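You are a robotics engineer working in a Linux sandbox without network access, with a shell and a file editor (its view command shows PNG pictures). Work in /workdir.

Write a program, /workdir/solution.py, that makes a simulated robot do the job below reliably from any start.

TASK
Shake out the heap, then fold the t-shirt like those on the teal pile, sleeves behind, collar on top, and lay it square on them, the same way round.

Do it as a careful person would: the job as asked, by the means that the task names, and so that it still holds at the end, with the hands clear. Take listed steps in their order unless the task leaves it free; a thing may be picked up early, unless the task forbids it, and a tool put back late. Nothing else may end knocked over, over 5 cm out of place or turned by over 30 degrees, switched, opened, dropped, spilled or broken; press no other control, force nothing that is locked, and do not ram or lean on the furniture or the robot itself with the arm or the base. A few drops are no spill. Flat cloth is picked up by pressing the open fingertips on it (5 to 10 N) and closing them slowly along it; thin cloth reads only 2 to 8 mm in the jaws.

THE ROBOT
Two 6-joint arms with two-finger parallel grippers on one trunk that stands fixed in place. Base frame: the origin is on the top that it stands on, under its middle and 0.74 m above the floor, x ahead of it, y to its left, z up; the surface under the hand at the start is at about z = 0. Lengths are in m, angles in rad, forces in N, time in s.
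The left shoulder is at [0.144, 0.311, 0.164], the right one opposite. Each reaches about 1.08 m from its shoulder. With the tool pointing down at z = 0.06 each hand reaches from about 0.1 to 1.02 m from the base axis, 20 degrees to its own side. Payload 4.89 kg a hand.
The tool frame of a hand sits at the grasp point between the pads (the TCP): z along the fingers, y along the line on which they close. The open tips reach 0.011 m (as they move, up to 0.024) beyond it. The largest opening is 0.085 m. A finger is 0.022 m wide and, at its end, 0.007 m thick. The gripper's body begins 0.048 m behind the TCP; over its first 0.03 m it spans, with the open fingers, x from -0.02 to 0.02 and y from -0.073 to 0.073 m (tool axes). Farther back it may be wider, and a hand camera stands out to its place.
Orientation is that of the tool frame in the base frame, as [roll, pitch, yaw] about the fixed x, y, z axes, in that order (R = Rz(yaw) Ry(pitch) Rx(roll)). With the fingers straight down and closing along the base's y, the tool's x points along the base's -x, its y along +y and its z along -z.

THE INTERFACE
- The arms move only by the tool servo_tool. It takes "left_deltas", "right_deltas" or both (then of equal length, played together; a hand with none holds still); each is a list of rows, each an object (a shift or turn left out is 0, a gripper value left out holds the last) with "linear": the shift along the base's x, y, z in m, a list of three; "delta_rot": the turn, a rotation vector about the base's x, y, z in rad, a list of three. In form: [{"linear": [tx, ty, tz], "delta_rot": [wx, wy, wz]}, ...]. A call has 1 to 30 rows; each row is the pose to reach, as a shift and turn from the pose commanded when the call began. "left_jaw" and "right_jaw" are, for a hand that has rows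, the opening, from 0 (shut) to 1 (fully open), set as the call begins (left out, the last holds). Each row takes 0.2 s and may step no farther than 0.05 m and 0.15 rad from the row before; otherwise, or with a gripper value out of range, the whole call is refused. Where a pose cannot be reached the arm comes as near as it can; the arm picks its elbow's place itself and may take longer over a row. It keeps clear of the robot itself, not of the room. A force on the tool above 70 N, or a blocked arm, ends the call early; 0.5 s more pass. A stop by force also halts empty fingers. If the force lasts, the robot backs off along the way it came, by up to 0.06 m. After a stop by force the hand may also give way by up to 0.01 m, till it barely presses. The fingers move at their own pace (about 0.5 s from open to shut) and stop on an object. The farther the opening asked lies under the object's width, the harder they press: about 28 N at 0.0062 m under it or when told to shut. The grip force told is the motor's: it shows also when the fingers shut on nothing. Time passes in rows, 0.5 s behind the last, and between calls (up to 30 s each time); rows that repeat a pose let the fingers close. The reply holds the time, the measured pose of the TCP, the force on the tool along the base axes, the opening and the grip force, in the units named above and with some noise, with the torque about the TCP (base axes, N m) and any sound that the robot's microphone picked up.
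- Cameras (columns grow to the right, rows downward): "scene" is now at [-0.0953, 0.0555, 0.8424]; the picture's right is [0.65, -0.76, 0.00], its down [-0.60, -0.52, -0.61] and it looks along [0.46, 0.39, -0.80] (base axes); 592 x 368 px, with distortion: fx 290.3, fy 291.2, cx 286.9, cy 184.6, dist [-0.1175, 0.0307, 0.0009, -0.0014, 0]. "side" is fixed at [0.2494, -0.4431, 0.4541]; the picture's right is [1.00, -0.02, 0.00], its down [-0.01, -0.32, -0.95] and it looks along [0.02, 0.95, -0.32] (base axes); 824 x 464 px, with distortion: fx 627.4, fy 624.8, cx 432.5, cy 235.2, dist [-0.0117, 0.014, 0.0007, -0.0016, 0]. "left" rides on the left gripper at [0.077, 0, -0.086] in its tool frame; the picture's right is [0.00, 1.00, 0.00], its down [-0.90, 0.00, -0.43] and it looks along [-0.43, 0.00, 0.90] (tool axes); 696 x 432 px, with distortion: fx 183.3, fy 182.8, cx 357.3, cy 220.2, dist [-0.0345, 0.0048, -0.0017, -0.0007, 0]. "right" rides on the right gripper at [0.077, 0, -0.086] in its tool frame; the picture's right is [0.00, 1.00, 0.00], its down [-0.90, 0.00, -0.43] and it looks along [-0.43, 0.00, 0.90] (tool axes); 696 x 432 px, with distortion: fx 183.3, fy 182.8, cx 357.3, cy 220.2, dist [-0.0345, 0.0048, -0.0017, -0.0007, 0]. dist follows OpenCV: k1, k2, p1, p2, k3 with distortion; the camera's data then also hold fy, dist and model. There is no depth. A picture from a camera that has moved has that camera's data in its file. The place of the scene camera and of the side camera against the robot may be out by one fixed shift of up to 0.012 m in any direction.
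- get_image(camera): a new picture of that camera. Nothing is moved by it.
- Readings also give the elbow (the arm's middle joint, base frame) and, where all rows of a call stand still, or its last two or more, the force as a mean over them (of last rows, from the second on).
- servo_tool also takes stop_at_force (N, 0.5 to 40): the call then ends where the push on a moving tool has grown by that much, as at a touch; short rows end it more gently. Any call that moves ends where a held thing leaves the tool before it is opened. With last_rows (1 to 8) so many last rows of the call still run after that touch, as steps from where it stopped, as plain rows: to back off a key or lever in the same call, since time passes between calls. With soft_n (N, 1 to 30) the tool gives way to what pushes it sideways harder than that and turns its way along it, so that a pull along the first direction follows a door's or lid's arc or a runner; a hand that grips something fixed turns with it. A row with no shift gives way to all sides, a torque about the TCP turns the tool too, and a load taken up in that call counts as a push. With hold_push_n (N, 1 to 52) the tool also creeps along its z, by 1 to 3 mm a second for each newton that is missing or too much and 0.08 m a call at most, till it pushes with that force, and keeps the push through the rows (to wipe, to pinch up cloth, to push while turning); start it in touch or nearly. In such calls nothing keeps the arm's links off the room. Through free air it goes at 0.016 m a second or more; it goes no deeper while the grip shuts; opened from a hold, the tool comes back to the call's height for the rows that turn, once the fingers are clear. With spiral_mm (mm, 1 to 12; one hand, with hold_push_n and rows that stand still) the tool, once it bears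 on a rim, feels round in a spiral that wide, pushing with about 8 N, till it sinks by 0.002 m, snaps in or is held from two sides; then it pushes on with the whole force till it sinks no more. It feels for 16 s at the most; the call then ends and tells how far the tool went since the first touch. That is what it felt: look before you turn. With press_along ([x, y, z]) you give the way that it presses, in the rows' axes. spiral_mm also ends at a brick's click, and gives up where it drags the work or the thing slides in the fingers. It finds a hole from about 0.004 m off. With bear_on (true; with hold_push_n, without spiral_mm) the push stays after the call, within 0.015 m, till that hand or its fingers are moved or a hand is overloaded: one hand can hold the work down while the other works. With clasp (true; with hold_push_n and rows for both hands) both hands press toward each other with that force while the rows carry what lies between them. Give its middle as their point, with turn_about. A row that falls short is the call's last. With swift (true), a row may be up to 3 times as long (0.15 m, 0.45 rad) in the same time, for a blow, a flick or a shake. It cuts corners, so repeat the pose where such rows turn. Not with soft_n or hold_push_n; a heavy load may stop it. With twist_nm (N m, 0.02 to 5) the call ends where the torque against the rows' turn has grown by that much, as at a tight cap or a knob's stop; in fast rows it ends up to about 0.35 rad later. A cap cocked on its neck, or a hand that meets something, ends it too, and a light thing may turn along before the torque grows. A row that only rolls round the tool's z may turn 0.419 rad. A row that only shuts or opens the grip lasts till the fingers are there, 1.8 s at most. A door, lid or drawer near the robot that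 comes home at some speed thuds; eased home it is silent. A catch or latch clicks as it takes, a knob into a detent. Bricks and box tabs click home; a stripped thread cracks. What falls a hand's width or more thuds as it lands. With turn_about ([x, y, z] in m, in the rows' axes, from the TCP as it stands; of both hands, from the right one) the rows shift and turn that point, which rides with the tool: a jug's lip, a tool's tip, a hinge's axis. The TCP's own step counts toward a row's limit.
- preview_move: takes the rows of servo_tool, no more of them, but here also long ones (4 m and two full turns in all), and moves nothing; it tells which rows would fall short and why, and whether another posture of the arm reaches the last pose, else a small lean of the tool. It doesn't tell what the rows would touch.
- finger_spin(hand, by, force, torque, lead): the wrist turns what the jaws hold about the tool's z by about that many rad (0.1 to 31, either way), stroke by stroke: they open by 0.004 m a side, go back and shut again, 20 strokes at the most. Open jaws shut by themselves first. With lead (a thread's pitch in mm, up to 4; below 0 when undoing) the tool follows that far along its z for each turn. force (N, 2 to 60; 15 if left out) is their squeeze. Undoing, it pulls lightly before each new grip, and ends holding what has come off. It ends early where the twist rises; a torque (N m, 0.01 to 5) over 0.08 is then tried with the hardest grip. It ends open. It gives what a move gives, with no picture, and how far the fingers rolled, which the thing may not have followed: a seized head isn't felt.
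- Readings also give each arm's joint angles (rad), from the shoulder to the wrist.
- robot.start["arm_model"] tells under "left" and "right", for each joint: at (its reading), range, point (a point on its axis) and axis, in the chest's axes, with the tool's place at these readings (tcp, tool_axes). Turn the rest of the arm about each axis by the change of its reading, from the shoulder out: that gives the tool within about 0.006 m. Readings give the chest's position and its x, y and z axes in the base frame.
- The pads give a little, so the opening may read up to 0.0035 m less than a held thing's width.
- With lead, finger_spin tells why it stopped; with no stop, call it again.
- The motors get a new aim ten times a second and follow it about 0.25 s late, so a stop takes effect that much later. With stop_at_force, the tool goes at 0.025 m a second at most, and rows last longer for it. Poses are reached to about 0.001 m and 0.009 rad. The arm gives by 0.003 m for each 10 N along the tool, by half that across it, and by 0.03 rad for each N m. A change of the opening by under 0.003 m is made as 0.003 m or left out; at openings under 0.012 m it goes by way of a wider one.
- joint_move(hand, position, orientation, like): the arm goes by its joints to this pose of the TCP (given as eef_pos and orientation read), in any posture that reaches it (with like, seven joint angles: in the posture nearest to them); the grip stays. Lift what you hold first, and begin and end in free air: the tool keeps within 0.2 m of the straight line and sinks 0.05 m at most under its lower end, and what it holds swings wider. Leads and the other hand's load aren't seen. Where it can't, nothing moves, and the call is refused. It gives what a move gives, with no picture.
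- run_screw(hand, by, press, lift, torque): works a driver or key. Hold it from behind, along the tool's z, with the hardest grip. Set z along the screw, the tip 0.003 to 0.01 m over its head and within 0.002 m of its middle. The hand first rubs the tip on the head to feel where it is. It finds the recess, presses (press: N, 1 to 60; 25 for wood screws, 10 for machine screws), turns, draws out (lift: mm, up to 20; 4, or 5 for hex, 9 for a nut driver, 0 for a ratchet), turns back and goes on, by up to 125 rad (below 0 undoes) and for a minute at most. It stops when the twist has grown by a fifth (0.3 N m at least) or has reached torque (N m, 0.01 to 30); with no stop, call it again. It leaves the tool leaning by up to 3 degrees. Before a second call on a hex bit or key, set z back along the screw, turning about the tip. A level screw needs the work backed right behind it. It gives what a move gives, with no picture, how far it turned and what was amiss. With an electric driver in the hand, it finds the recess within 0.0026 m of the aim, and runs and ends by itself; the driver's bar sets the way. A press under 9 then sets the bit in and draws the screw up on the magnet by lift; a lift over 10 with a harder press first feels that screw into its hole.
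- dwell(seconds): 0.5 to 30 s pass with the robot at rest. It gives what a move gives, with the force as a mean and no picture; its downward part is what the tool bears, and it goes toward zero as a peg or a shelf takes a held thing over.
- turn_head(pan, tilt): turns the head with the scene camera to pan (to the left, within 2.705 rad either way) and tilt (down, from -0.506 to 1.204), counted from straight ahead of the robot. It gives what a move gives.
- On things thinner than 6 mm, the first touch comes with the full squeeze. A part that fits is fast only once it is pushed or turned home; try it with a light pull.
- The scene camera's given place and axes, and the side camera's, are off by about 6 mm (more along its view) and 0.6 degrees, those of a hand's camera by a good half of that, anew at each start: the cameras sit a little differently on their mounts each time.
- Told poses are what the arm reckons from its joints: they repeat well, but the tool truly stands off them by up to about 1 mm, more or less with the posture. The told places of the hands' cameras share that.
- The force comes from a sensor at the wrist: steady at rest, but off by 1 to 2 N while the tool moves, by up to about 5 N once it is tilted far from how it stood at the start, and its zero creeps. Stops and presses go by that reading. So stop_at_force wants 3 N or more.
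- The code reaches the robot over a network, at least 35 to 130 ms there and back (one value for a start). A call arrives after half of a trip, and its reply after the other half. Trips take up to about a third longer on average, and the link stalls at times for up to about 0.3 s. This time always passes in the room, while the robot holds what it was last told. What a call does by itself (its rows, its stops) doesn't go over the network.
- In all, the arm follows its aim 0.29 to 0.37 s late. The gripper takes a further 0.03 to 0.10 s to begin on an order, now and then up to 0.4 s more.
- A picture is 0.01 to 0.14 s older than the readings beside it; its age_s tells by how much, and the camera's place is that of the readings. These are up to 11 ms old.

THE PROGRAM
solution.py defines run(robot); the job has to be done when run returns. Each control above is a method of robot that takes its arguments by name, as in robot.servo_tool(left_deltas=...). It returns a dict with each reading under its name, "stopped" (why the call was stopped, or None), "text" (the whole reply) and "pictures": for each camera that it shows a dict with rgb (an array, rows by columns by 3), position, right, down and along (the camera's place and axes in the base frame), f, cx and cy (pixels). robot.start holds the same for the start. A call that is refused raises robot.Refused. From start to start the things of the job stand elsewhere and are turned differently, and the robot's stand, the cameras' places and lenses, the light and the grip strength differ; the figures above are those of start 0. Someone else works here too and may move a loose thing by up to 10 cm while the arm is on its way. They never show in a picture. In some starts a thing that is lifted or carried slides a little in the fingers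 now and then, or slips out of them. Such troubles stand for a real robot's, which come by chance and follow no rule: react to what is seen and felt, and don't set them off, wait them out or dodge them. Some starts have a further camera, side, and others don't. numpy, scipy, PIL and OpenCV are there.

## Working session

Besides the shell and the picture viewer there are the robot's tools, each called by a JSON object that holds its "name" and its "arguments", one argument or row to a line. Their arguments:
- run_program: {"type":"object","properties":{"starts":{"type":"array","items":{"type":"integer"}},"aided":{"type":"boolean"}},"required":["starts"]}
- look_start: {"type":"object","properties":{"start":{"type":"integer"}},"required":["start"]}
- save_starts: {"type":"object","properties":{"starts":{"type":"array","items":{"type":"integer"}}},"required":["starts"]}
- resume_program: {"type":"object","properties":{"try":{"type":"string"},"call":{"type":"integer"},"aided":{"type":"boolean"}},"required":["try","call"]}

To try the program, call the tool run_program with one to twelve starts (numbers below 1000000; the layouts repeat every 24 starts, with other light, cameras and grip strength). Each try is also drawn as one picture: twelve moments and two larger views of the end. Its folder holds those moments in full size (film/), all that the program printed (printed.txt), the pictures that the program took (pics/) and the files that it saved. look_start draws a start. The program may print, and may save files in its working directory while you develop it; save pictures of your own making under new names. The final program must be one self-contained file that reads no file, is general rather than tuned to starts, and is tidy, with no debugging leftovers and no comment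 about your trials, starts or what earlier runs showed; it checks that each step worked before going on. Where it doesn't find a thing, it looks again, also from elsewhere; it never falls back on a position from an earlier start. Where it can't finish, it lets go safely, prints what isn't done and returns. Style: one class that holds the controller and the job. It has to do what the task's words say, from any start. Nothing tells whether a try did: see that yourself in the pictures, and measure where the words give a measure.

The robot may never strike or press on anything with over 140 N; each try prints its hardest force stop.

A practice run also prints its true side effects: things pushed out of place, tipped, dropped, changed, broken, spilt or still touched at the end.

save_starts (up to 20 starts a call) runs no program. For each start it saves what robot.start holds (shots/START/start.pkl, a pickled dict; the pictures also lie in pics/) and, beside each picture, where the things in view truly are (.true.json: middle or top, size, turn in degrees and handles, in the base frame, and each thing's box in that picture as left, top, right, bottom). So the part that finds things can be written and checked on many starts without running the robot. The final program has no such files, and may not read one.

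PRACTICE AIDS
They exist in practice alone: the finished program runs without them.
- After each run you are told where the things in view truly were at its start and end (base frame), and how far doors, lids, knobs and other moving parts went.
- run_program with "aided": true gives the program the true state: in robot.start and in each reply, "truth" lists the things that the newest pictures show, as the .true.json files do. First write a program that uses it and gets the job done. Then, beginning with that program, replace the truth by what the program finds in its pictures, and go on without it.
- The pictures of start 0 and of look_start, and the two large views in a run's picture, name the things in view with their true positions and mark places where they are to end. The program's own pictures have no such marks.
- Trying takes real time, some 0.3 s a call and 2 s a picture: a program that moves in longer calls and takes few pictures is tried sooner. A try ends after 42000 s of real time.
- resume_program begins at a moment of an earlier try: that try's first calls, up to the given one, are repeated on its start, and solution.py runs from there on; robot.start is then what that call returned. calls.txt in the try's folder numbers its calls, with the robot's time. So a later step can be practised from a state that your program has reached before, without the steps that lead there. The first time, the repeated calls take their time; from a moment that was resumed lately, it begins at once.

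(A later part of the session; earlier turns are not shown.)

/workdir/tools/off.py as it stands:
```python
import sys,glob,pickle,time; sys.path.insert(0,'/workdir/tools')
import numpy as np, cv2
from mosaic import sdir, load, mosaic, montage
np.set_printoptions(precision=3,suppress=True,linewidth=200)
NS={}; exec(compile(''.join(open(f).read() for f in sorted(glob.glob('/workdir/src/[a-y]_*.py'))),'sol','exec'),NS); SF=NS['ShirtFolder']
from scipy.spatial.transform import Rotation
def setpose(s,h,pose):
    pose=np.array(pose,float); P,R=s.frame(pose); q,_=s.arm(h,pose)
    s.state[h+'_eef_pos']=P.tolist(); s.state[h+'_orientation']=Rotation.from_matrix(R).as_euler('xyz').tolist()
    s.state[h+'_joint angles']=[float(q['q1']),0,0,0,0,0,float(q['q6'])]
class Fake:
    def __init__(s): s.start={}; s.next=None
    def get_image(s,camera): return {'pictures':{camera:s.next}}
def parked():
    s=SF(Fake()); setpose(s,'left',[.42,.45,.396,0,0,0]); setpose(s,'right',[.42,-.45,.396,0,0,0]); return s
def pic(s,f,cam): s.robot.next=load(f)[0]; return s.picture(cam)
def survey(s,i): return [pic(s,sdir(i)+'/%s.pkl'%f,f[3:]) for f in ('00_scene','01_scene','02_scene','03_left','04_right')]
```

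```bash
cd /workdir && cat src/b_see.py
```

```text
    # ---------------------------------------------------------------- pictures

    @staticmethod
    def project(picture, points):
        """Pixel of each point, and whether it lies in the picture."""
        d = points - picture["position"]
        depth = d @ picture["along"]
        x, y = (d @ picture[k] / np.maximum(depth, 1e-3) for k in ("right", "down"))
        k1, k2, p1, p2, k3 = picture.get("dist", np.zeros(5))
        r2 = x * x + y * y
        radial = 1 + r2 * (k1 + r2 * (k2 + r2 * k3))
        u = picture["f"] * (x * radial + 2 * p1 * x * y + p2 * (r2 + 2 * x * x)) + picture["cx"]
        v = picture.get("fy", picture["f"]) * (y * radial + p1 * (r2 + 2 * y * y) + 2 * p2 * x * y) + picture["cy"]
        rows, columns = picture["rgb"].shape[:2]
        inside = (depth > 0.01) & (r2 < 6) & (u > 1) & (u < columns - 2) & (v > 1) & (v < rows - 2)
        return np.where(inside, u, -1), np.where(inside, v, -1), inside

    @staticmethod
    def remount(picture, error):
        """The picture with its camera shifted and turned a little, in the camera's own axes."""
        axes = np.array([picture[key] for key in ("right", "down", "along")])
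        right, down, along = Rotation.from_rotvec(error[3:]).as_matrix() @ axes
        return dict(picture, position=picture["position"] + error[:3] @ axes, right=right, down=down, along=along)

    def hidden(self, eye, points, spheres, radii):
        """Whether a sphere stands between the eye (..., 3) and each of the points (n, 3)."""
        rays = points - eye[..., None, :]
        rays /= np.linalg.norm(rays, axis=-1, keepdims=True)
        centres = spheres - eye[..., None, :]
        tangent = np.sqrt(np.maximum((centres ** 2).sum(-1) - radii ** 2, 1e-6))
        return (rays @ np.swapaxes(centres, -1, -2) > tangent[..., None, :]).any(-1)

    def screens(self, hand, poses, own_camera):
        """Spheres and radii of an arm as far as it can block a view."""
        spheres, radii = self.arm(hand, poses)[1], self.RADII + 0.012
        radii[2:6] += 0.008
        tcp, rot = self.frame(poses)
        fingers = [tcp + z * rot[..., 2] + y * rot[..., 1] for z in (-0.02, -0.005, 0.008) for y in (-0.048, 0.048)]
        base = [tcp * 0 + [0.06, 0.42 * SIDE[hand], z] for z in (0.02, 0.1, 0.17)]
        keep = np.r_[:23] if own_camera else np.r_[:28]
        if own_camera:
            radii[19:23] = 0.04, 0.04, 0.028, 0.028
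        return (np.concatenate([spheres[..., keep, :], np.stack(fingers + base, -2)], -2),
                np.r_[radii[keep], [0.016] * 6, [0.08] * 3])

    def picture(self, camera):
        picture = dict(self.robot.get_image(camera=camera)["pictures"][camera], camera=camera)
        for key in ("position", "right", "down", "along"):
            picture[key] = np.asarray(picture[key], float)
        parts = [self.screens(hand, self.pose(hand), hand == camera) for hand in HANDS]
        pole = np.linspace([0.03, 0, 0.03], [-0.09, 0, 0.45], 9)
        picture["screens"] = (np.concatenate([parts[0][0], parts[1][0], pole]),
                              np.r_[parts[0][1], parts[1][1], [0.05] * 9])
        return self.remount(picture, self.mounts.get(camera, np.zeros(6)))

    def plan_view(self, picture, centre, reach, z=0.004, cell=CELL):
        """The picture redrawn on a level grid: its points, their colours, and which are in sight."""
        steps = np.arange(-reach, reach, cell)
        grid = np.stack(np.meshgrid(centre[0] + steps, centre[1] + steps, indexing="ij"), -1)
        points = np.concatenate([grid, np.full(grid.shape[:2] + (1,), z)], -1)
        u, v, inside = self.project(picture, points)
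        colours = cv2.remap(picture["rgb"].astype("f4"), u.astype("f4"), v.astype("f4"), cv2.INTER_LINEAR)
        coarse = points[::3, ::3]
        blocked = self.hidden(picture["position"], coarse.reshape(-1, 3), *picture["screens"])
        blocked = np.kron(blocked.reshape(coarse.shape[:2]), np.ones((3, 3), bool))[:len(steps), :len(steps)]
        return grid, colours, inside & ~blocked

    @staticmethod
    def balanced(colours, seen):
        """Colours divided by that of the bare table, which is the commonest pale one."""
        sample = colours[seen]
        pale = sample[(np.ptp(sample, axis=1) < 0.3 * sample.max(1)) & (sample[:, 0] > 0.6 * sample[:, 0].mean())]
        return colours / np.maximum(np.median(pale, 0), 1) if len(pale) else colours / 128

    def teal(self, colours, seen):
        red, green, blue = np.moveaxis(cv2.GaussianBlur(self.balanced(colours, seen), (0, 0), 0.7), -1, 0)
        sure = seen & (green - red > 0.16 * (green + red) + 0.02) & (blue < 1.17 * green)
        if not sure.any():
            return sure
        fringe = seen & ndimage.binary_dilation(sure, iterations=2)
        return sure | (fringe & (green - red > 0.5 * np.median((green - red)[sure])))

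    def find_table(self, pictures):
        """The table's four sides as (outward normal, offset, whether a wall stands on it)."""
        places, slopes, tints = [], [], []
        for picture in pictures:
            grid, colours, seen = self.plan_view(picture, (0.3, 0), 1.2, 0, 0.005)
            logs = cv2.GaussianBlur(np.log(self.balanced(colours, seen) + 0.06), (0, 0), 1.0)
            near_cloth = ndimage.binary_dilation(self.teal(colours, seen), iterations=9)
            seen = ndimage.binary_erosion(seen, iterations=5) & ~near_cloth
            slope = np.stack(np.gradient(logs, axis=(0, 1)), -1)
            places.append(grid[seen])
            slopes.append((slope / (np.linalg.norm(slope, axis=(-1, -2), keepdims=True) + 0.2))[seen])
            tints.append((logs[..., 0] - logs[..., 2])[seen])
        places, slopes, tints = (np.concatenate(x) for x in (places, slopes, tints))

        def edges(heading, keep):
            """Strength of long straight edges square to a heading, by offset in 5 mm steps."""
            bins = np.round(places[keep] @ self.unit(heading) / 0.005).astype(int) + 400
            across = slopes[keep] @ self.unit(heading)
            mean = np.array([np.bincount(bins, across[:, k], 800) for k in range(3)])
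            mean /= np.bincount(bins, minlength=800) + 60
            return np.linalg.norm(mean - ndimage.median_filter(mean, (1, 31)), axis=0)

        def squareness(heading):
            return sum((edges(heading + k * np.pi / 2, np.s_[::3]) ** 2).sum() for k in (0, 1))

        def abreast(k):
            return np.all([places @ normals[k - j] < max(offsets[k - j], 0.2) for j in (1, 3)], 0)

        heading = max(np.radians(np.arange(0, 90, 1.5)), key=squareness)
        heading = max(heading + np.radians(np.arange(-1, 1.1, 0.25)), key=squareness)
        normals = [self.unit(heading + k * np.pi / 2) for k in range(4)]
        offsets, steps = np.full(4, 0.5), 0.005 * np.arange(-400, 400)
        for k in list(range(4)) * 2:
            strength = edges(heading + k * np.pi / 2, abreast(k)) * (steps > max(ON_TABLE @ normals[k]))
            peaks = (strength > max(0.09, 0.3 * strength.max())) & (strength == ndimage.maximum_filter(strength, 5))
            offsets[k] = steps[peaks.argmax()] if peaks.any() else 1.0
        sides = []
        for k in range(4):
            beyond = abreast(k) & (abs(places @ normals[k] - offsets[k] - 0.14) < 0.11)
            open_side = beyond.sum() > 200 and np.mean(tints[beyond] > 0.2) > 0.35
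            sides.append((normals[k], offsets[k], not open_side))
        return sides

    def on_table(self, points):
        """How far points lie inside the table's edges."""
        return np.min([offset - points[..., :2] @ normal for normal, offset, _ in self.table], 0)

    def blobs(self, grid, mask, least):
        """The patches of a mask that cover at least that area, largest first."""
        labels, count = ndimage.label(mask)
        areas = np.bincount(labels.ravel())[1:] * (grid[1, 0, 0] - grid[0, 0, 0]) ** 2
        return [labels == k + 1 for k in np.argsort(-areas) if areas[k] >= least]

    @staticmethod
    def hull(mask):
        corners = cv2.convexHull(cv2.findNonZero(mask.astype("u1")))
        return cv2.fillConvexPoly(np.zeros(mask.shape, "u1"), corners, 1) > 0

    def box_round(self, points):
        """The least box round points."""
        heading = np.radians(cv2.minAreaRect((points * 1000).astype("f4"))[2])
        local = points @ self.axes(heading).T
        low, high = local.min(0), local.max(0)
        return {"centre": (low + high) / 2 @ self.axes(heading), "heading": heading, "size": high - low + CELL}

    def fit_box(self, points, heading, span=(0.12, 0.75)):
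        """A box round points, lined up with their sides over a span of their length."""
        for _ in range(3):
            along, across = (points @ self.axes(heading).T).T
            middle, stations = (along.min() + along.max()) / 2, along.min() + np.ptp(along) * np.linspace(*span, 12)
            edges = np.array([np.percentile(across[abs(along - s) < 0.006], (0, 100)) for s in stations])
            slope, offset = np.polyfit(stations - middle, edges.mean(1), 1)
            centre, heading = np.array([middle, offset]) @ self.axes(heading), heading + slope
        return {"centre": centre, "heading": heading, "size": np.array([np.ptp(along), np.ptp(edges, axis=1).mean()])}

    def find_things(self, pictures):
        """Rough places of the pile, which is square and shows its print, and of the heap."""
        votes, looks = 0, 0
        for picture in pictures:
            grid, colours, seen = self.plan_view(picture, (0.3, 0), 1.1, 0.03, 0.005)
            votes, looks = votes + self.teal(colours, seen), looks + seen
        cloth = ndimage.binary_closing((votes > 0.45 * looks) & (self.on_table(grid) > -0.02))
        found = []
        for blob in self.blobs(grid, cloth, 0.003):
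            filled = ndimage.binary_fill_holes(blob)
            box = self.box_round(grid[filled])
            likeness = filled.sum() * 0.005 ** 2 / box["size"].prod() + 2 * (1 - blob.sum() / filled.sum())
            found.append((likeness - 4 * abs(box["size"] - 0.21).max(), box["centre"]))
        found.sort(key=lambda item: -item[0])
        return [centre for _, centre in found]

    def measure_pile(self, picture, centre, top):
        """The pile as a box that heads toward its collar, which lies away from the print."""
        grid, colours, seen = self.plan_view(picture, centre, 0.26, top - 0.005)
        cloth = ndimage.binary_opening(self.teal(colours, seen), iterations=2)
        blobs = self.blobs(grid, cloth, 0.015)
        if not blobs:
            return None
        blob = min(blobs, key=lambda b: np.linalg.norm(grid[b].mean(0) - centre))
        whole = self.hull(blob)
        box = self.box_round(grid[whole])
        printed = ndimage.binary_erosion(whole, iterations=8) & seen & ~cloth
        square = whole.sum() * CELL ** 2 > 0.84 * box["size"].prod() and box["size"].max() < 0.3
        if not square or printed.sum() < 100 or (ndimage.binary_dilation(whole) & ~seen).sum() > 400:
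            return None
        away = self.angle(box["centre"] - grid[printed].mean(0))
        heading = away + self.wrap(4 * (box["heading"] - away)) / 4
        return dict(self.fit_box(grid[whole], heading), top=top, picture=picture)

    def find_print(self, picture, z):
        """The spots of the pile's print, where a picture shows them on a level, and how well, up to 1."""
        def patch(source, spot, reach, level):
            _, colours, seen = self.plan_view(source, spot, reach, level, 0.001)
            return cv2.GaussianBlur(colours[..., 0], (0, 0), 2), seen
        spots = self.pile["centre"] + PRINT_SPOTS @ self.axes(self.pile["heading"])
        found, scores = [], []
        for spot in spots:
            wide, seen = patch(picture, spot, 0.0575, z)
            fit = cv2.matchTemplate(wide, patch(self.pile["picture"], spot, 0.0275, self.pile["top"])[0], cv2.TM_CCOEFF_NORMED)
            fit = cv2.resize(fit, None, fx=5, fy=5, interpolation=cv2.INTER_CUBIC)
            shift = np.unravel_index(fit.argmax(), fit.shape) - (np.array(fit.shape) - 1) / 2
            found.append(spot + 0.0002 * shift)
            scores.append(fit.max() * (seen.mean() > 0.9))
        return spots, np.array(found), np.array(scores)

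    def shows_print(self, picture, z, within):
        """Whether a picture shows most of the pile's print on a level, that near to where it was."""
        spots, found, scores = self.find_print(picture, z)
        return np.sum((scores > 0.65) & (np.linalg.norm(found - spots, axis=1) < within)) >= 3

    def shoulders(self, picture, shape):
        """How far left of the pile's centre line the top shirt's collar lies, by its print, and the outline's middle there."""
        *places, scores = self.find_print(picture, self.pile["top"] + PACKET)
        spots, found, outline = ((points - self.pile["centre"]) @ self.axes(self.pile["heading"]).T @ [1, 1j]
                                 for points in (*places, shape["points"]))
        good, across = scores > 0.65, outline.imag[abs(outline.real - 0.05) < 0.03]
        if good.sum() < 4:
            return 0.0, 0.0
        fit = np.linalg.lstsq(np.vander(spots[good], 2), found[good], rcond=None)[0]
        return np.polyval(fit, 0.07).imag, (across.min() + across.max()) / 2

    def fit_mounts(self, views):
        """How the hand cameras truly sit, and the height of the pile, from their views of its print."""
        top, sightings = self.pile["top"], []
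        for picture in views:
            spots, found, scores = self.find_print(picture, top)
            pixels = np.array(self.project(picture, np.c_[found, [top] * len(found)])[:2])
            sightings.append((HANDS.index(picture["camera"]), picture, pixels, scores > 0.85))
        spread = np.r_[[0.0035, 0.0035, 0.005, 0.006, 0.006, 0.006] * 2, [0.03] * (1 + spots.size)]

        def misfit(x):
            x = x * spread
            points = np.c_[spots + x[13:].reshape(-1, 2), [top + x[12]] * len(spots)]
            errors = [(self.project(self.remount(picture, x[6 * k:6 * k + 6]), points)[:2] - pixels)[:, good].ravel()
                      for k, picture, pixels, good in sightings]
            return np.concatenate([*errors, 0.4 * x / spread])
        fit = optimize.least_squares(misfit, np.zeros(len(spread)), loss="soft_l1", f_scale=0.8)
        if abs(fit.x[:12]).max() > 4 or fit.fun.std() > 1:
            return None
        x = fit.x * spread
        return {"left": x[:6], "right": x[6:12]}, top + x[12]

    @staticmethod
    def shape(grid, mask):
        """The points of a mask, how deep each lies within it, and its area."""
        return {"points": grid[mask], "depth": (ndimage.distance_transform_edt(mask)[mask] - 0.5) * CELL, "area": mask.sum() * CELL ** 2}

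    def outline(self, pictures, centre, z):
        """The shirt on the table, later pictures filling in what earlier ones hide:
        its shape, how much print shows, and where it runs out of sight."""
        cloth = seen = np.False_
        for picture in pictures:
            grid, colours, clear = self.plan_view(picture, centre, 0.42, z)
            clear &= self.on_table(grid) > -0.05
            teal, eye = self.teal(colours, clear), picture["position"]
            for level in np.linspace(0, self.pile["top"], 4):
                teal &= self.to_box(eye[:2] + (grid - eye[:2]) * (eye[2] - level) / (eye[2] - z), self.pile) > 0.008
            cloth, seen = cloth | (teal & ~seen), seen | clear
        blobs = self.blobs(grid, ndimage.binary_opening(cloth), 0.01)
        if not blobs:
            return None
        bridged = cv2.morphologyEx(blobs[0].astype("u1"), cv2.MORPH_CLOSE, cv2.getStructuringElement(cv2.MORPH_ELLIPSE, (13, 13)))
        whole = ndimage.binary_fill_holes(bridged)
        printed = whole & seen & ~cloth
        seen[[0, -1]], seen[:, [0, -1]] = False, False
        return dict(self.shape(grid, whole), print=printed.sum() * CELL ** 2, cut=grid[ndimage.binary_dilation(whole) & ~seen])

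    def outermost(self, shape, heading, inset=INSET):
        """The point farthest toward a heading that lies that far within the outline."""
        inner = shape["points"][shape["depth"] >= inset - CELL / 4]
        reach = inner @ self.unit(heading)
        return inner[reach > reach.max() - 0.0015].mean(0)

    def find_grips(self, shape):
        """Two corners to shake the shirt by, each as its pinch and outward heading, and how it will hang from them.

        In a heap they are the right-angled corners that lie farthest apart. Once it has opened, one of them
        should lie away from where it was last held, and the ends of a straight edge like the hem come first."""
        points, rim = shape["points"][shape["depth"] < 0.05], shape["points"][shape["depth"] < CELL]
        rim = rim[self.crowding(rim, 0.012) == 0]
        distance, span = cdist(rim, points), cdist(rim, rim)
        small, large, wide = ((distance < r).sum(1) * CELL ** 2 / (np.pi * r * r) for r in (0.013, 0.026, 0.05))
        blunt = np.maximum(large - 0.31, 0) + np.maximum(large - small + 0.02, 0)
        score, hems = span - 0.12 * (blunt[:, None] + blunt), np.zeros(span.shape, bool)
        if shape["area"] > 0.045 and self.held:
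            free = np.minimum(self.to_segment(rim, *self.held), 0.2)
            tips = (wide < 0.35) & (large <= np.where(span < 0.04, large, 1).min(1))
            for i, j in np.argwhere(tips[:, None] & tips & (span > 0.7 * WIDTH) & (span < 1.05 * WIDTH)):
                hems[i, j] = cdist(np.linspace(rim[i], rim[j], 12), rim).min(1).max() < 0.02
            score += 1.5 * np.maximum(free[:, None], free) + 0.35 * hems
        pair = np.unravel_index(score.argmax(), score.shape)
        headings = [self.angle(rim[k] - points[distance[k] < 0.026].mean(0)) for k in pair]
        return [(rim[k] - 0.024 * self.unit(a), a) for k, a in zip(pair, headings)], BY_HEM if hems[pair] else BY_CUFFS

    def find_hem(self, shape, expected):
        """The end of an outline that is most like the lower body: its heading, and how like, up to 1."""
        def likeness(heading):
            local = shape["points"] @ self.axes(heading).T
            band = local[local[:, 0] > np.percentile(local[:, 0], 99) - 0.14, 1]
            inside = abs(band - np.median(band)) < WIDTH / 2
            return inside.sum() / (0.143 * WIDTH / CELL ** 2 + (~inside).sum())
        headings = np.arange(-np.pi, np.pi, 0.04)
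        scores = np.array([likeness(heading) for heading in headings])
        peaks = scores == ndimage.maximum_filter1d(scores, 15, mode="wrap")
        best = np.where(peaks, scores + 0.03 * np.maximum(np.cos(headings - expected), 0), -1).argmax()
        return headings[best], scores[best]

    def centre_line(self, shape, heading):
        """The flat shirt's middle, heading and length, from its side edges and the points of its collar."""
        for _ in range(2):
            local = shape["points"] @ self.axes(heading).T
            stations = np.percentile(local[:, 0], 99) - np.arange(0.05, 0.17, 0.02)
            edges = np.array([np.percentile(local[abs(local[:, 0] - s) < 0.005, 1], (0, 100)) for s in stations])
            lower = np.array([stations.mean(), np.median(edges.mean(1))]) @ self.axes(heading)
            heading += np.polyfit(stations, edges.mean(1), 1)[0]
        local = (shape["points"] - lower) @ self.axes(heading).T
        tips = [local[np.where(abs(local[:, 1] - sign * 0.05) < 0.04, 0.2 * sign * local[:, 1] - local[:, 0], -1).argmax()]
                for sign in (1, -1)]
        neck = lower + np.mean(tips, 0) @ self.axes(heading)
        length = np.percentile(local[:, 0], 99.5) - np.mean(tips, 0)[0]
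        heading = self.angle(lower - neck)
        return neck + length / 2 * self.unit(heading), heading, length

    def flatness(self, shape, neck, heading):
        """The area that an outline lacks of the flat shirt's trunk or has beyond the shirt, and its shorter sleeve's reach.

        A full shoulder counts as reach: the sleeve then lies on top, while one beneath rounds the shoulder off."""
        local = (shape["points"] - neck) @ self.axes(heading).T
        cells = np.clip(np.round(local / CELL).astype(int) + 200, 0, 499)
        found, pattern = np.zeros((2, 500, 500), "u1")
        found[cells[:, 0], cells[:, 1]] = 1
        for sign in (1, -1):
            cv2.fillPoly(pattern, [np.round(PATTERN * [1, sign] / CELL + 200).astype("i4")[:, ::-1]], 1)
        steps = (np.arange(500) - 200) * CELL
        trunk = pattern & (abs(steps) < WIDTH / 2) & (steps[:, None] < 0.4)
        lacking = ndimage.binary_erosion(trunk, iterations=8) & ~ndimage.binary_dilation(found)
        beyond = found & ~ndimage.binary_dilation(pattern, iterations=10)
        reach = np.outer([1, -1], local[:, 1]) + np.maximum(0.085 - 0.7 * local[:, 0], 0)
        return (lacking.sum() + beyond.sum()) * CELL ** 2, reach.max(1).min()

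    def find_end(self, shape, box):
        """Two pinches side by side at the end of the folded shirt that a box round it heads for."""
        axes = self.axes(box["heading"])
        local = (shape["points"] - box["centre"]) @ axes.T
        sides = np.array([1, -1]) * np.clip(box["size"][1] / 2 - 0.025, 0.052, 0.065)
        along = np.mean([local[abs(local[:, 1] - side) < 0.004, 0].max() for side in sides]) - INSET
        return box["centre"] + np.c_[[along] * 2, sides] @ axes

    def drift(self, before, after, sign):
        """How much more than DRAG the shirt has slid toward a side between two pictures, as a line over its length."""
        middle, axes = self.shirt[0], self.axes(self.shirt[1]) * [[1], [sign]]
        depths, clear = [], True
        for picture in (before, after):
            grid, colours, seen = self.plan_view(picture, middle, 0.32)
            cloth = self.teal(colours, seen)
            depths.append(ndimage.distance_transform_edt(cloth) - ndimage.distance_transform_edt(~cloth) - cloth + 0.5)
            clear &= ndimage.binary_erosion(seen, iterations=10)
        local = (grid - middle) @ axes.T
        rim = clear & (abs(depths[0]) < 1) & (abs(local + [0, 0.05]) < [0.25, 0.13]).all(-1) & (self.to_box(grid, self.pile) > 0.04)
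        usual = np.array([0.2 * SLEW / CELL, 0, 0])

        def misfit(x):
            shift = np.c_[[x[2]] * rim.sum(), DRAG / CELL + x[1] + x[0] * local[rim][:, 0] / 0.2] @ axes
            return np.r_[ndimage.map_coordinates(depths[1], (np.argwhere(rim) + shift).T, order=1), [10, 1, 1] * (x - usual)]
        return optimize.least_squares(misfit, usual, loss="soft_l1").x[:2] * CELL / [0.2, 1]

    def left_edge(self, shape, middle, heading, ends):
        """A shape's left edge as a straight line over a centre line, leaving out its ends, and how far cloth juts out of it."""
        local = (shape["points"] - middle) @ self.axes(heading).T
        along = np.arange(local[:, 0].min() + ends[0], local[:, 0].max() - ends[1], 0.005)
        edge = np.array([local[abs(local[:, 0] - s) < 0.004, 1].max() for s in along])
        line = tuple(stats.siegelslopes(edge, along))
        return line, (edge - np.polyval(line, along)).max()

    def ragged(self, shape, box):
        """Whether a sleeve or a layer juts out of either side of the folded shirt."""
        return any(self.left_edge(shape, box["centre"], box["heading"] + turn, (0.02, 0.02))[1] > 0.012 for turn in (0, np.pi))
```

```bash
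cd /workdir && ls runs | tail -30; ls runs/040*1146* | head; grep -n "take_off" -A22 runs/040*1146*/log.txt | cut -c1-260 | head -90
```

```text
043_start1190
043_start1191
043_start1192
043_start1195
043_start1197
043_start1199
044_start1176
044_start1179
044_start1180
044_start1181
044_start1184
044_start1185
044_start1188
044_start1191
044_start1193
044_start1196
044_start1197
044_start1198
045_start1200
045_start1201
045_start1202
045_start1204
045_start1205
045_start1208
045_start1209
045_start1210
045_start1211
045_start1212
045_start1217
045_start1223
00_survey_scene.pkl
01_survey_scene.pkl
02_survey_scene.pkl
03_survey_look.pkl
04_survey_look.pkl
05_survey_look.pkl
06_survey_look.pkl
07_survey_look.pkl
08_survey_look.pkl
09_survey_look.pkl
26:STEP take_off 31.2 ()
27:DONE take_off 31.2 
28-STEP fold_side 31.2 (1,)
29-STEP spread_out 31.2 ()
30-    servo_tool 6 t 63.4 real 25 L [ 0.222  0.097  0.315 -1.498  0.349  0.013] [-1.2, -0.7, 0.8] 0.0853 R [ 0.351 -0.801  0.17   1.501 -0.007  0.   ] [0.2, 0.2, 0.2] 0.0853 
31-TRUTH [{'name': 'snowflake t-shirt', 'centre': [0.253, 0.173, 0.032], 'corners': [[0.15, 0.218, 0.004], [0.308, 0.059, 0.008], [0.355, 0.135, 0.002], [0.177, 0.269, 0.003]], 'top_z': 0.111, 'own_corners': [[0.175, 0.164, 0.001], [0.246, 0.177, 0.001], [0.30
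32-HEM [-2.342  0.628] print 0.0002 cut 0.00 area 0.030 length 0.166
33-GRIPS None (0.39, 0.34)
34-STEP shake_out 63.4 
35-STAGE [0.38 0.12] 2.36 cpu 11
36-PLAN shake_out cost 2.6 apart 0.022
37-PLAN   left slack 0.010 [ 0.191  0.247  0.006  1.325 -0.15  -0.349] [ 0.624  0.152  0.04  -0.087 -0.415  0.06 ] spin -81 leans 0.38 0.42
38-PLAN   right slack 0.065 [ 0.309  0.084  0.002  0.153  0.009 -0.059] [ 0.348 -0.124  0.04  -1.258 -0.057 -0.018] spin -81 leans 0.06 0.06
39-    servo_tool 12 t 71.1 real 6 L [ 0.191  0.247  0.134  1.326 -0.147 -0.344] [0.9, -0.5, 0.6] 0.0592 R [ 0.309  0.084  0.13   0.159  0.012 -0.062] [-0.4, -0.5, 0.4] 0.06 
40-    servo_tool 4 t 72.9 real 28 L [ 0.191  0.248  0.005  1.326 -0.147 -0.344] [0.8, -0.2, 1.4] 0.0592 R [ 0.31   0.084  0.002  0.152  0.009 -0.057] [-0.5, 0.0, 0.3] 0.06 
41-    servo_tool 1 t 74.7 real 92 L [ 0.191  0.247  0.004  1.326 -0.152 -0.343] [0.5, -0.1, 6.0] 0.0425 R [ 0.31   0.084  0.001  0.152  0.009 -0.062] [-1.0, -0.8, 7.3] 0.0425 
42-    servo_tool 1 t 76.0 real 77 L [ 0.192  0.247  0.006  1.328 -0.158 -0.347] [2.1, -0.6, 7.0] 0.0272 R [ 0.31   0.085  0.002  0.152  0.008 -0.064] [0.5, 1.6, 7.4] 0.0285 
43-    servo_tool 1 t 77.4 real 78 L [ 0.192  0.247  0.007  1.327 -0.156 -0.345] [2.5, -1.3, 7.1] 0.0132 R [ 0.31   0.085  0.003  0.153  0.006 -0.062] [-1.3, 1.8, 7.5] 0.014 
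44-    servo_tool 1 t 83.2 real 364 L [ 0.192  0.247  0.007  1.328 -0.151 -0.342] [2.0, -1.3, 6.6] 0.006 R [ 0.31   0.085  0.003  0.154  0.006 -0.069] [-1.0, 1.8, 9.0] 0.004 
45-PINCH shake_out [0.006, 0.004]
46-    servo_tool 24 t 89.0 real 297 L [ 0.316  0.327  0.397 -0.093 -0.145 -0.084] [0.5, -0.3, -1.2] 0.0053 R [ 0.173  0.183  0.397 -1.26  -0.045 -0.22 ] [-0.9, 0.2, -1.4] 0.004 
47-    servo_tool 1 t 89.9 real 53 L [ 0.324  0.334  0.4   -0.09  -0.13  -0.085] [0.4, -0.4, -0.3] 0.0053 R [ 0.167  0.176  0.4   -1.257 -0.054 -0.222] [-0.1, 0.7, -0.8] 0.004 
48-    servo_tool 1 t 90.9 real 39 L [ 0.331  0.34   0.4   -0.087 -0.139 -0.075] [0.1, 0.2, -0.6] 0.0053 R [ 0.16   0.169  0.401 -1.263 -0.065 -0.211] [-0.2, 0.9, -0.8] 0.004 
49-    servo_tool 1 t 91.9 real 41 L [ 0.338  0.348  0.399 -0.085 -0.132 -0.086] [1.1, 0.0, -0.5] 0.0053 R [ 0.153  0.162  0.4   -1.253 -0.053 -0.222] [-0.5, 1.5, -0.7] 0.004 
--
185:STEP take_off 251.4 ()
186-    servo_tool 3 t 253.0 real 1 L [ 0.419  0.449  0.57   0.002  0.002 -0.002] [0.1, -0.1, -0.6] 0.0428 R [-0.021 -0.17   0.27   3.001 -0.001  0.005] [0.3, 0.0, 1.0] 0.0853 
187-TRUTH [{'name': 'snowflake t-shirt', 'centre': [0.038, -0.183, 0.059], 'corners': [[-0.059, -0.243, 0.063], [0.13, -0.294, 0.058], [0.152, -0.116, 0.047], [-0.04, -0.078, 0.059]], 'top_z': 0.09, 'own_corners': [[0.085, -0.177, 0.049], [0.135, -0.248, 0.045
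188-CHECK 253.0 over 0.012 along [0.002 0.    0.009 0.001 0.003] left [-0.001 -0.005 -0.001 -0.002 -0.002] scores [0.875 0.959 0.963 0.965 0.969] aside -0.007
189-STEP shake_out 253.0 
190-STAGE [0.36 0.  ] 2.23 cpu 17
191-PLAN shake_out cost 3.2 apart 0.019
192-PLAN   left slack 0.021 [ 0.14  -0.129  0.051 -1.709  0.128  0.487] [ 0.521 -0.12   0.04  -2.487  0.178  0.094] spin -45 leans 0.50 0.20
193-PLAN   right slack 0.001 [ 0.122 -0.256  0.047  2.232 -0.029  0.135] [ 0.434 -0.187  0.04   1.454 -0.237 -0.304] spin -45 leans 0.14 0.39
194-    servo_tool 9 t 272.9 real 17 L [ 0.14  -0.128  0.179 -1.709  0.129  0.483] [0.1, 1.4, -0.4] 0.0595 R [ 0.123 -0.256  0.174  2.232 -0.025  0.132] [0.1, 0.3, 1.1] 0.06 
195-    servo_tool 4 t 274.6 real 14 L [ 0.14  -0.13   0.051 -1.708  0.129  0.488] [0.3, 1.2, -0.5] 0.06 R [ 0.122 -0.256  0.064  2.238 -0.062  0.166] [0.1, 0.0, 1.3] 0.06 
196-FAIL shake_out 274.6 the right hand fell short of its goal
197:FAIL take_off 274.6 the right hand fell short of its goal
198-STEP let_go 274.6 ()
199-    servo_tool 5 t 276.6 real 45 L [ 0.141 -0.13   0.137 -1.708  0.129  0.488] [0.6, 1.3, -0.8] 0.0428 R [ 0.122 -0.256  0.148  2.238 -0.063  0.164] [0.3, 0.3, 0.3] 0.042 
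200-DONE let_go 276.6 
201:STEP take_off 276.6 ()
202-    servo_tool 3 t 278.1 real 2 L [ 0.199 -0.     0.17  -1.709  0.     0.007] [-0.2, -0.2, -0.6] 0.0428 R [-0.026 -0.17   0.273  2.497  0.166  0.301] [0.6, -0.8, 0.3] 0.0848 
203-TRUTH [{'name': 'snowflake t-shirt', 'centre': [0.039, -0.183, 0.059], 'corners': [[-0.058, -0.243, 0.063], [0.133, -0.293, 0.056], [0.153, -0.116, 0.048], [-0.039, -0.078, 0.06]], 'top_z': 0.09, 'own_corners': [[0.085, -0.177, 0.049], [0.136, -0.248, 0.04
204-CHECK 278.1 over 0.011 along [0.002 0.001 0.01  0.001 0.004] left [-0.002 -0.006 -0.002 -0.002 -0.002] scores [0.873 0.952 0.956 0.966 0.96 ] aside -0.007
205-STEP shake_out 278.1 
206-STAGE [0.36 0.  ] 2.23 cpu 15
207-PLAN shake_out cost 3.2 apart 0.019
208-PLAN   left slack 0.021 [ 0.141 -0.129  0.051 -1.709  0.128  0.487] [ 0.521 -0.12   0.04  -2.487  0.178  0.094] spin -45 leans 0.50 0.20
209-PLAN   right slack 0.001 [ 0.123 -0.256  0.047  2.232 -0.029  0.135] [ 0.434 -0.187  0.04   1.454 -0.237 -0.304] spin -45 leans 0.14 0.39
210-    servo_tool 3 t 295.8 real 14 L [ 0.141 -0.129  0.178 -1.715  0.125  0.481] [-0.2, 1.7, -0.9] 0.06 R [ 0.122 -0.256  0.175  2.233 -0.014  0.137] [0.0, 0.1, 0.9] 0.06 
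211-    servo_tool 4 t 297.5 real 12 L [ 0.14  -0.13   0.051 -1.703  0.128  0.485] [0.0, 1.6, -0.4] 0.06 R [ 0.124 -0.256  0.063  2.228 -0.066  0.168] [0.1, -0.2, 1.0] 0.06 
212-FAIL shake_out 297.5 the right hand fell short of its goal
213:FAIL take_off 297.5 the right hand fell short of its goal
214-STEP let_go 297.5 ()
215-    servo_tool 5 t 299.6 real 54 L [ 0.14  -0.13   0.136 -1.703  0.128  0.485] [0.3, 2.0, -0.7] 0.0428 R [ 0.124 -0.256  0.148  2.228 -0.065  0.166] [0.7, 0.1, 0.1] 0.0428 
216-DONE let_go 299.6 
217:STEP take_off 299.6 ()
218-    servo_tool 3 t 301.1 real 1 L [ 0.2   -0.     0.169 -1.702  0.005  0.009] [0.0, -0.6, -0.6] 0.0428 R [ 0.023 -0.114  0.27   2.008 -0.009  0.   ] [0.3, -0.1, 0.0] 0.0853 
219-TRUTH [{'name': 'snowflake t-shirt', 'centre': [0.039, -0.183, 0.059], 'corners': [[-0.058, -0.243, 0.064], [0.133, -0.292, 0.056], [0.153, -0.116, 0.047], [-0.039, -0.078, 0.06]], 'top_z': 0.089, 'own_corners': [[0.086, -0.177, 0.049], [0.136, -0.248, 0.0
220-CHECK 301.1 over 0.010 along [0.003 0.001 0.01  0.002 0.005] left [-0.001 -0.005 -0.001 -0.002 -0.002] scores [0.841 0.961 0.967 0.969 0.954] aside -0.006
221-STEP shake_out 301.1 
222-STAGE [0.36 0.  ] 2.23 cpu 18
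223-PLAN shake_out cost 3.2 apart 0.019
224-PLAN   left slack 0.021 [ 0.142 -0.129  0.051 -1.709  0.128  0.487] [ 0.521 -0.12   0.04  -2.487  0.178  0.094] spin -45 leans 0.50 0.20
225-PLAN   right slack 0.001 [ 0.124 -0.256  0.047  2.232 -0.029  0.135] [ 0.434 -0.187  0.04   1.454 -0.237 -0.304] spin -45 leans 0.14 0.39
226-    servo_tool 3 t 319.7 real 14 L [ 0.142 -0.129  0.179 -1.709  0.12   0.48 ] [0.4, 1.6, -0.6] 0.06 R [ 0.123 -0.256  0.175  2.227 -0.019  0.133] [0.0, -0.1, 0.7] 0.0592 
227-    servo_tool 4 t 321.4 real 10 L [ 0.142 -0.13   0.05  -1.709  0.129  0.486] [-0.1, 1.4, -0.9] 0.06 R [ 0.124 -0.256  0.062  2.233 -0.055  0.16 ] [0.0, 0.0, 1.3] 0.0592 
228-FAIL shake_out 321.4 the right hand fell short of its goal
229:FAIL take_off 321.4 the right hand fell short of its goal
230-STEP let_go 321.4 ()
231-    servo_tool 5 t 323.4 real 38 L [ 0.142 -0.13   0.136 -1.709  0.129  0.486] [0.1, 1.7, -1.4] 0.0428 R [ 0.124 -0.256  0.147  2.233 -0.055  0.159] [0.5, 0.3, 0.3] 0.0425 
232-DONE let_go 323.4 
233:STEP take_off 323.4 ()
234-    servo_tool 3 t 324.9 real 1 L [ 0.199  0.     0.169 -1.714  0.004  0.004] [0.7, 0.2, -0.3] 0.0428 R [ 0.023 -0.113  0.27   2.001 -0.006  0.009] [0.3, 0.0, 0.0] 0.0853 
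235-TRUTH [{'name': 'snowflake t-shirt', 'centre': [0.04, -0.183, 0.059], 'corners': [[-0.057, -0.244, 0.064], [0.134, -0.292, 0.056], [0.153, -0.116, 0.047], [-0.039, -0.079, 0.06]], 'top_z': 0.089, 'own_corners': [[0.086, -0.177, 0.049], [0.136, -0.248, 0.04
236-CHECK 324.9 over 0.010 along [0.004 0.001 0.011 0.002 0.006] left [-0.001 -0.005 -0.001 -0.001 -0.002] scores [0.84  0.961 0.966 0.968 0.954] aside -0.005
237-STEP shake_out 324.9 
238-STAGE [0.36 0.  ] 2.23 cpu 18
239-PLAN shake_out cost 3.2 apart 0.019
240-PLAN   left slack 0.021 [ 0.142 -0.129  0.051 -1.709  0.128  0.487] [ 0.521 -0.12   0.04  -2.487  0.178  0.094] spin -45 leans 0.50 0.20
241-PLAN   right slack 0.001 [ 0.124 -0.256  0.047  2.232 -0.029  0.135] [ 0.434 -0.187  0.04   1.454 -0.237 -0.304] spin -45 leans 0.14 0.39
242-    servo_tool 3 t 343.2 real 13 L [ 0.143 -0.129  0.179 -1.706  0.125  0.479] [0.0, 1.2, -1.2] 0.06 R [ 0.123 -0.256  0.175  2.234 -0.025  0.129] [0.1, 0.2, 1.1] 0.06 
243-    servo_tool 4 t 345.0 real 9 L [ 0.142 -0.13   0.051 -1.715  0.136  0.492] [-0.2, 1.5, -0.6] 0.06 R [ 0.125 -0.256  0.062  2.229 -0.056  0.166] [0.2, -0.5, 1.4] 0.06 
244-FAIL shake_out 345.0 the right hand fell short of its goal
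245:FAIL take_off 345.0 the right hand fell short of its goal
246-STEP let_go 345.0 ()
247-    servo_tool 5 t 347.0 real 36 L [ 0.142 -0.13   0.136 -1.713  0.134  0.49 ] [0.1, 1.6, -0.9] 0.0428 R [ 0.124 -0.256  0.147  2.23  -0.059  0.162] [0.4, -0.5, 0.8] 0.0432 
248-DONE let_go 347.0 
249:STEP take_off 347.0 ()
```

```bash
cd /workdir; cat tools/why.py tools/margin.py tools/mk.sh tools/ed.py
```

```text
from margin import *
for i,c,h in ((21,(0.32,-0.16),2.79),(21,(0.32,-0.16),2.7),(16,(0.3,-0.16),2.57),(13,(0.33,-0.16),2.57),(22,(0.34,-0.14),2.62),(22,(0.34,-0.14),2.7)):
    s=parked(); s.table=L[i]['table']; s.pile=L[i]['pile']; c=np.array(c)
    def ew(points,plan):
        line=(points[0]-points[1])/np.linalg.norm(points[0]-points[1])
        R=[plan(dict(zip(('left','right'),sh))) for sh in ((0,1),(1,0))]; print('   line %.2f'%line[1],[('%.1f'%r[0],'%.3f'%worst(s,r[1])) for r in R],end=''); return R[0]
    s.either_way=ew; print(i,c,h)
    for cu in (0.18,0.205,0.235):
        for sg in (1,-1):
            s.plan_side(c+np.array([(-0.1,cu*sg),(0.2,0.138*sg)])@s.axes(h),c,h,sg,0.1)
        print()
"""chosen place per layout, and least slack of the folds when the shirt lies off it"""
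from off import *
L=pickle.load(open('/workdir/tools/layouts.pkl','rb'))
both=np.array([[1,1],[1,-1]])
def worst(s,paths,k=np.s_[:]):
    return min(min(s.slack(h,p[k])[0].min() for h,p in paths.items()), s.apart(*[s.arm(h,paths[h][k])[1] for h in ('left','right')]).min())
def folds(s,c,h):
    ax=s.axes(h); hems,cuffs=(c+np.array(p)*both@ax for p in ((0.198,0.138),(-0.1,0.205)))
    sh=c+np.array((0.211,0.058))*both@ax; st=c+np.array((0.011,0.06))*both@ax
    return [*(s.plan_side(np.array([cuffs[k],hems[k]]),c,h,1-2*k,np.array([0.104,0.092])) for k in (0,1)),s.plan_halve(sh,h+np.pi,0.336),s.plan_stack(st,h+np.pi)]
if __name__=='__main__':
  for i in map(int,sys.argv[1:]):
    s=parked(); s.table=L[i]['table']; s.pile=L[i]['pile']; t=time.time(); c,h=s.folding_place(); out='L%d %s %.2f cpu %.0f'%(i,c,h,time.time()-t)
    for d in ((-0.012,0,0),(0.0,-0.003,0.02),(0.026,-0.007,0.03),(0.025,-0.02,0.11),(0.006,0.024,-0.1)):
        P=folds(s,c+np.array(d[:2])@s.axes(h),h+d[2]); out+='\n     %s  '%(np.array(d),)+' | '.join('%5.1f %6.3f'%(p[0],worst(s,p[1])) for p in P)+'   more %.1f'%(s.folding_cost(c+np.array(d[:2])@s.axes(h),h+d[2])-s.folding_cost(c,h))
    print(out,flush=True)
export OMP_NUM_THREADS=1 OPENBLAS_NUM_THREADS=1; cd /workdir
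a=(); b=(); i=0; for s in "$@"; do if ((i++%2)); then a+=($s); else b+=($s); fi; done
tools/py tools/mock.py ${a[@]} & tools/py tools/mock.py ${b[@]}; wait
for s in "$@"; do echo == $s $(grep -E "PLACE" /tmp/mock_start$s/log.txt | sed 's/np.float64//;s/array//')  $(grep -E "PLAN [a-z]" /tmp/mock_start$s/log.txt | awk '{print $4}');  grep -E "NEG|FAIL" /tmp/mock_start$s/log.txt | cut -c1-200; done
def sub(f,a,b):
    f='/workdir/src/'+f; t=open(f).read(); assert t.count(a)==1,(f,a,t.count(a)); open(f,'w').write(t.replace(a,b))
def cut(f,start,end,new):
    f='/workdir/src/'+f; t=open(f).read(); i=t.index(start); j=t.index(end,i) if end else len(t); open(f,'w').write(t[:i]+new+t[j:])
```

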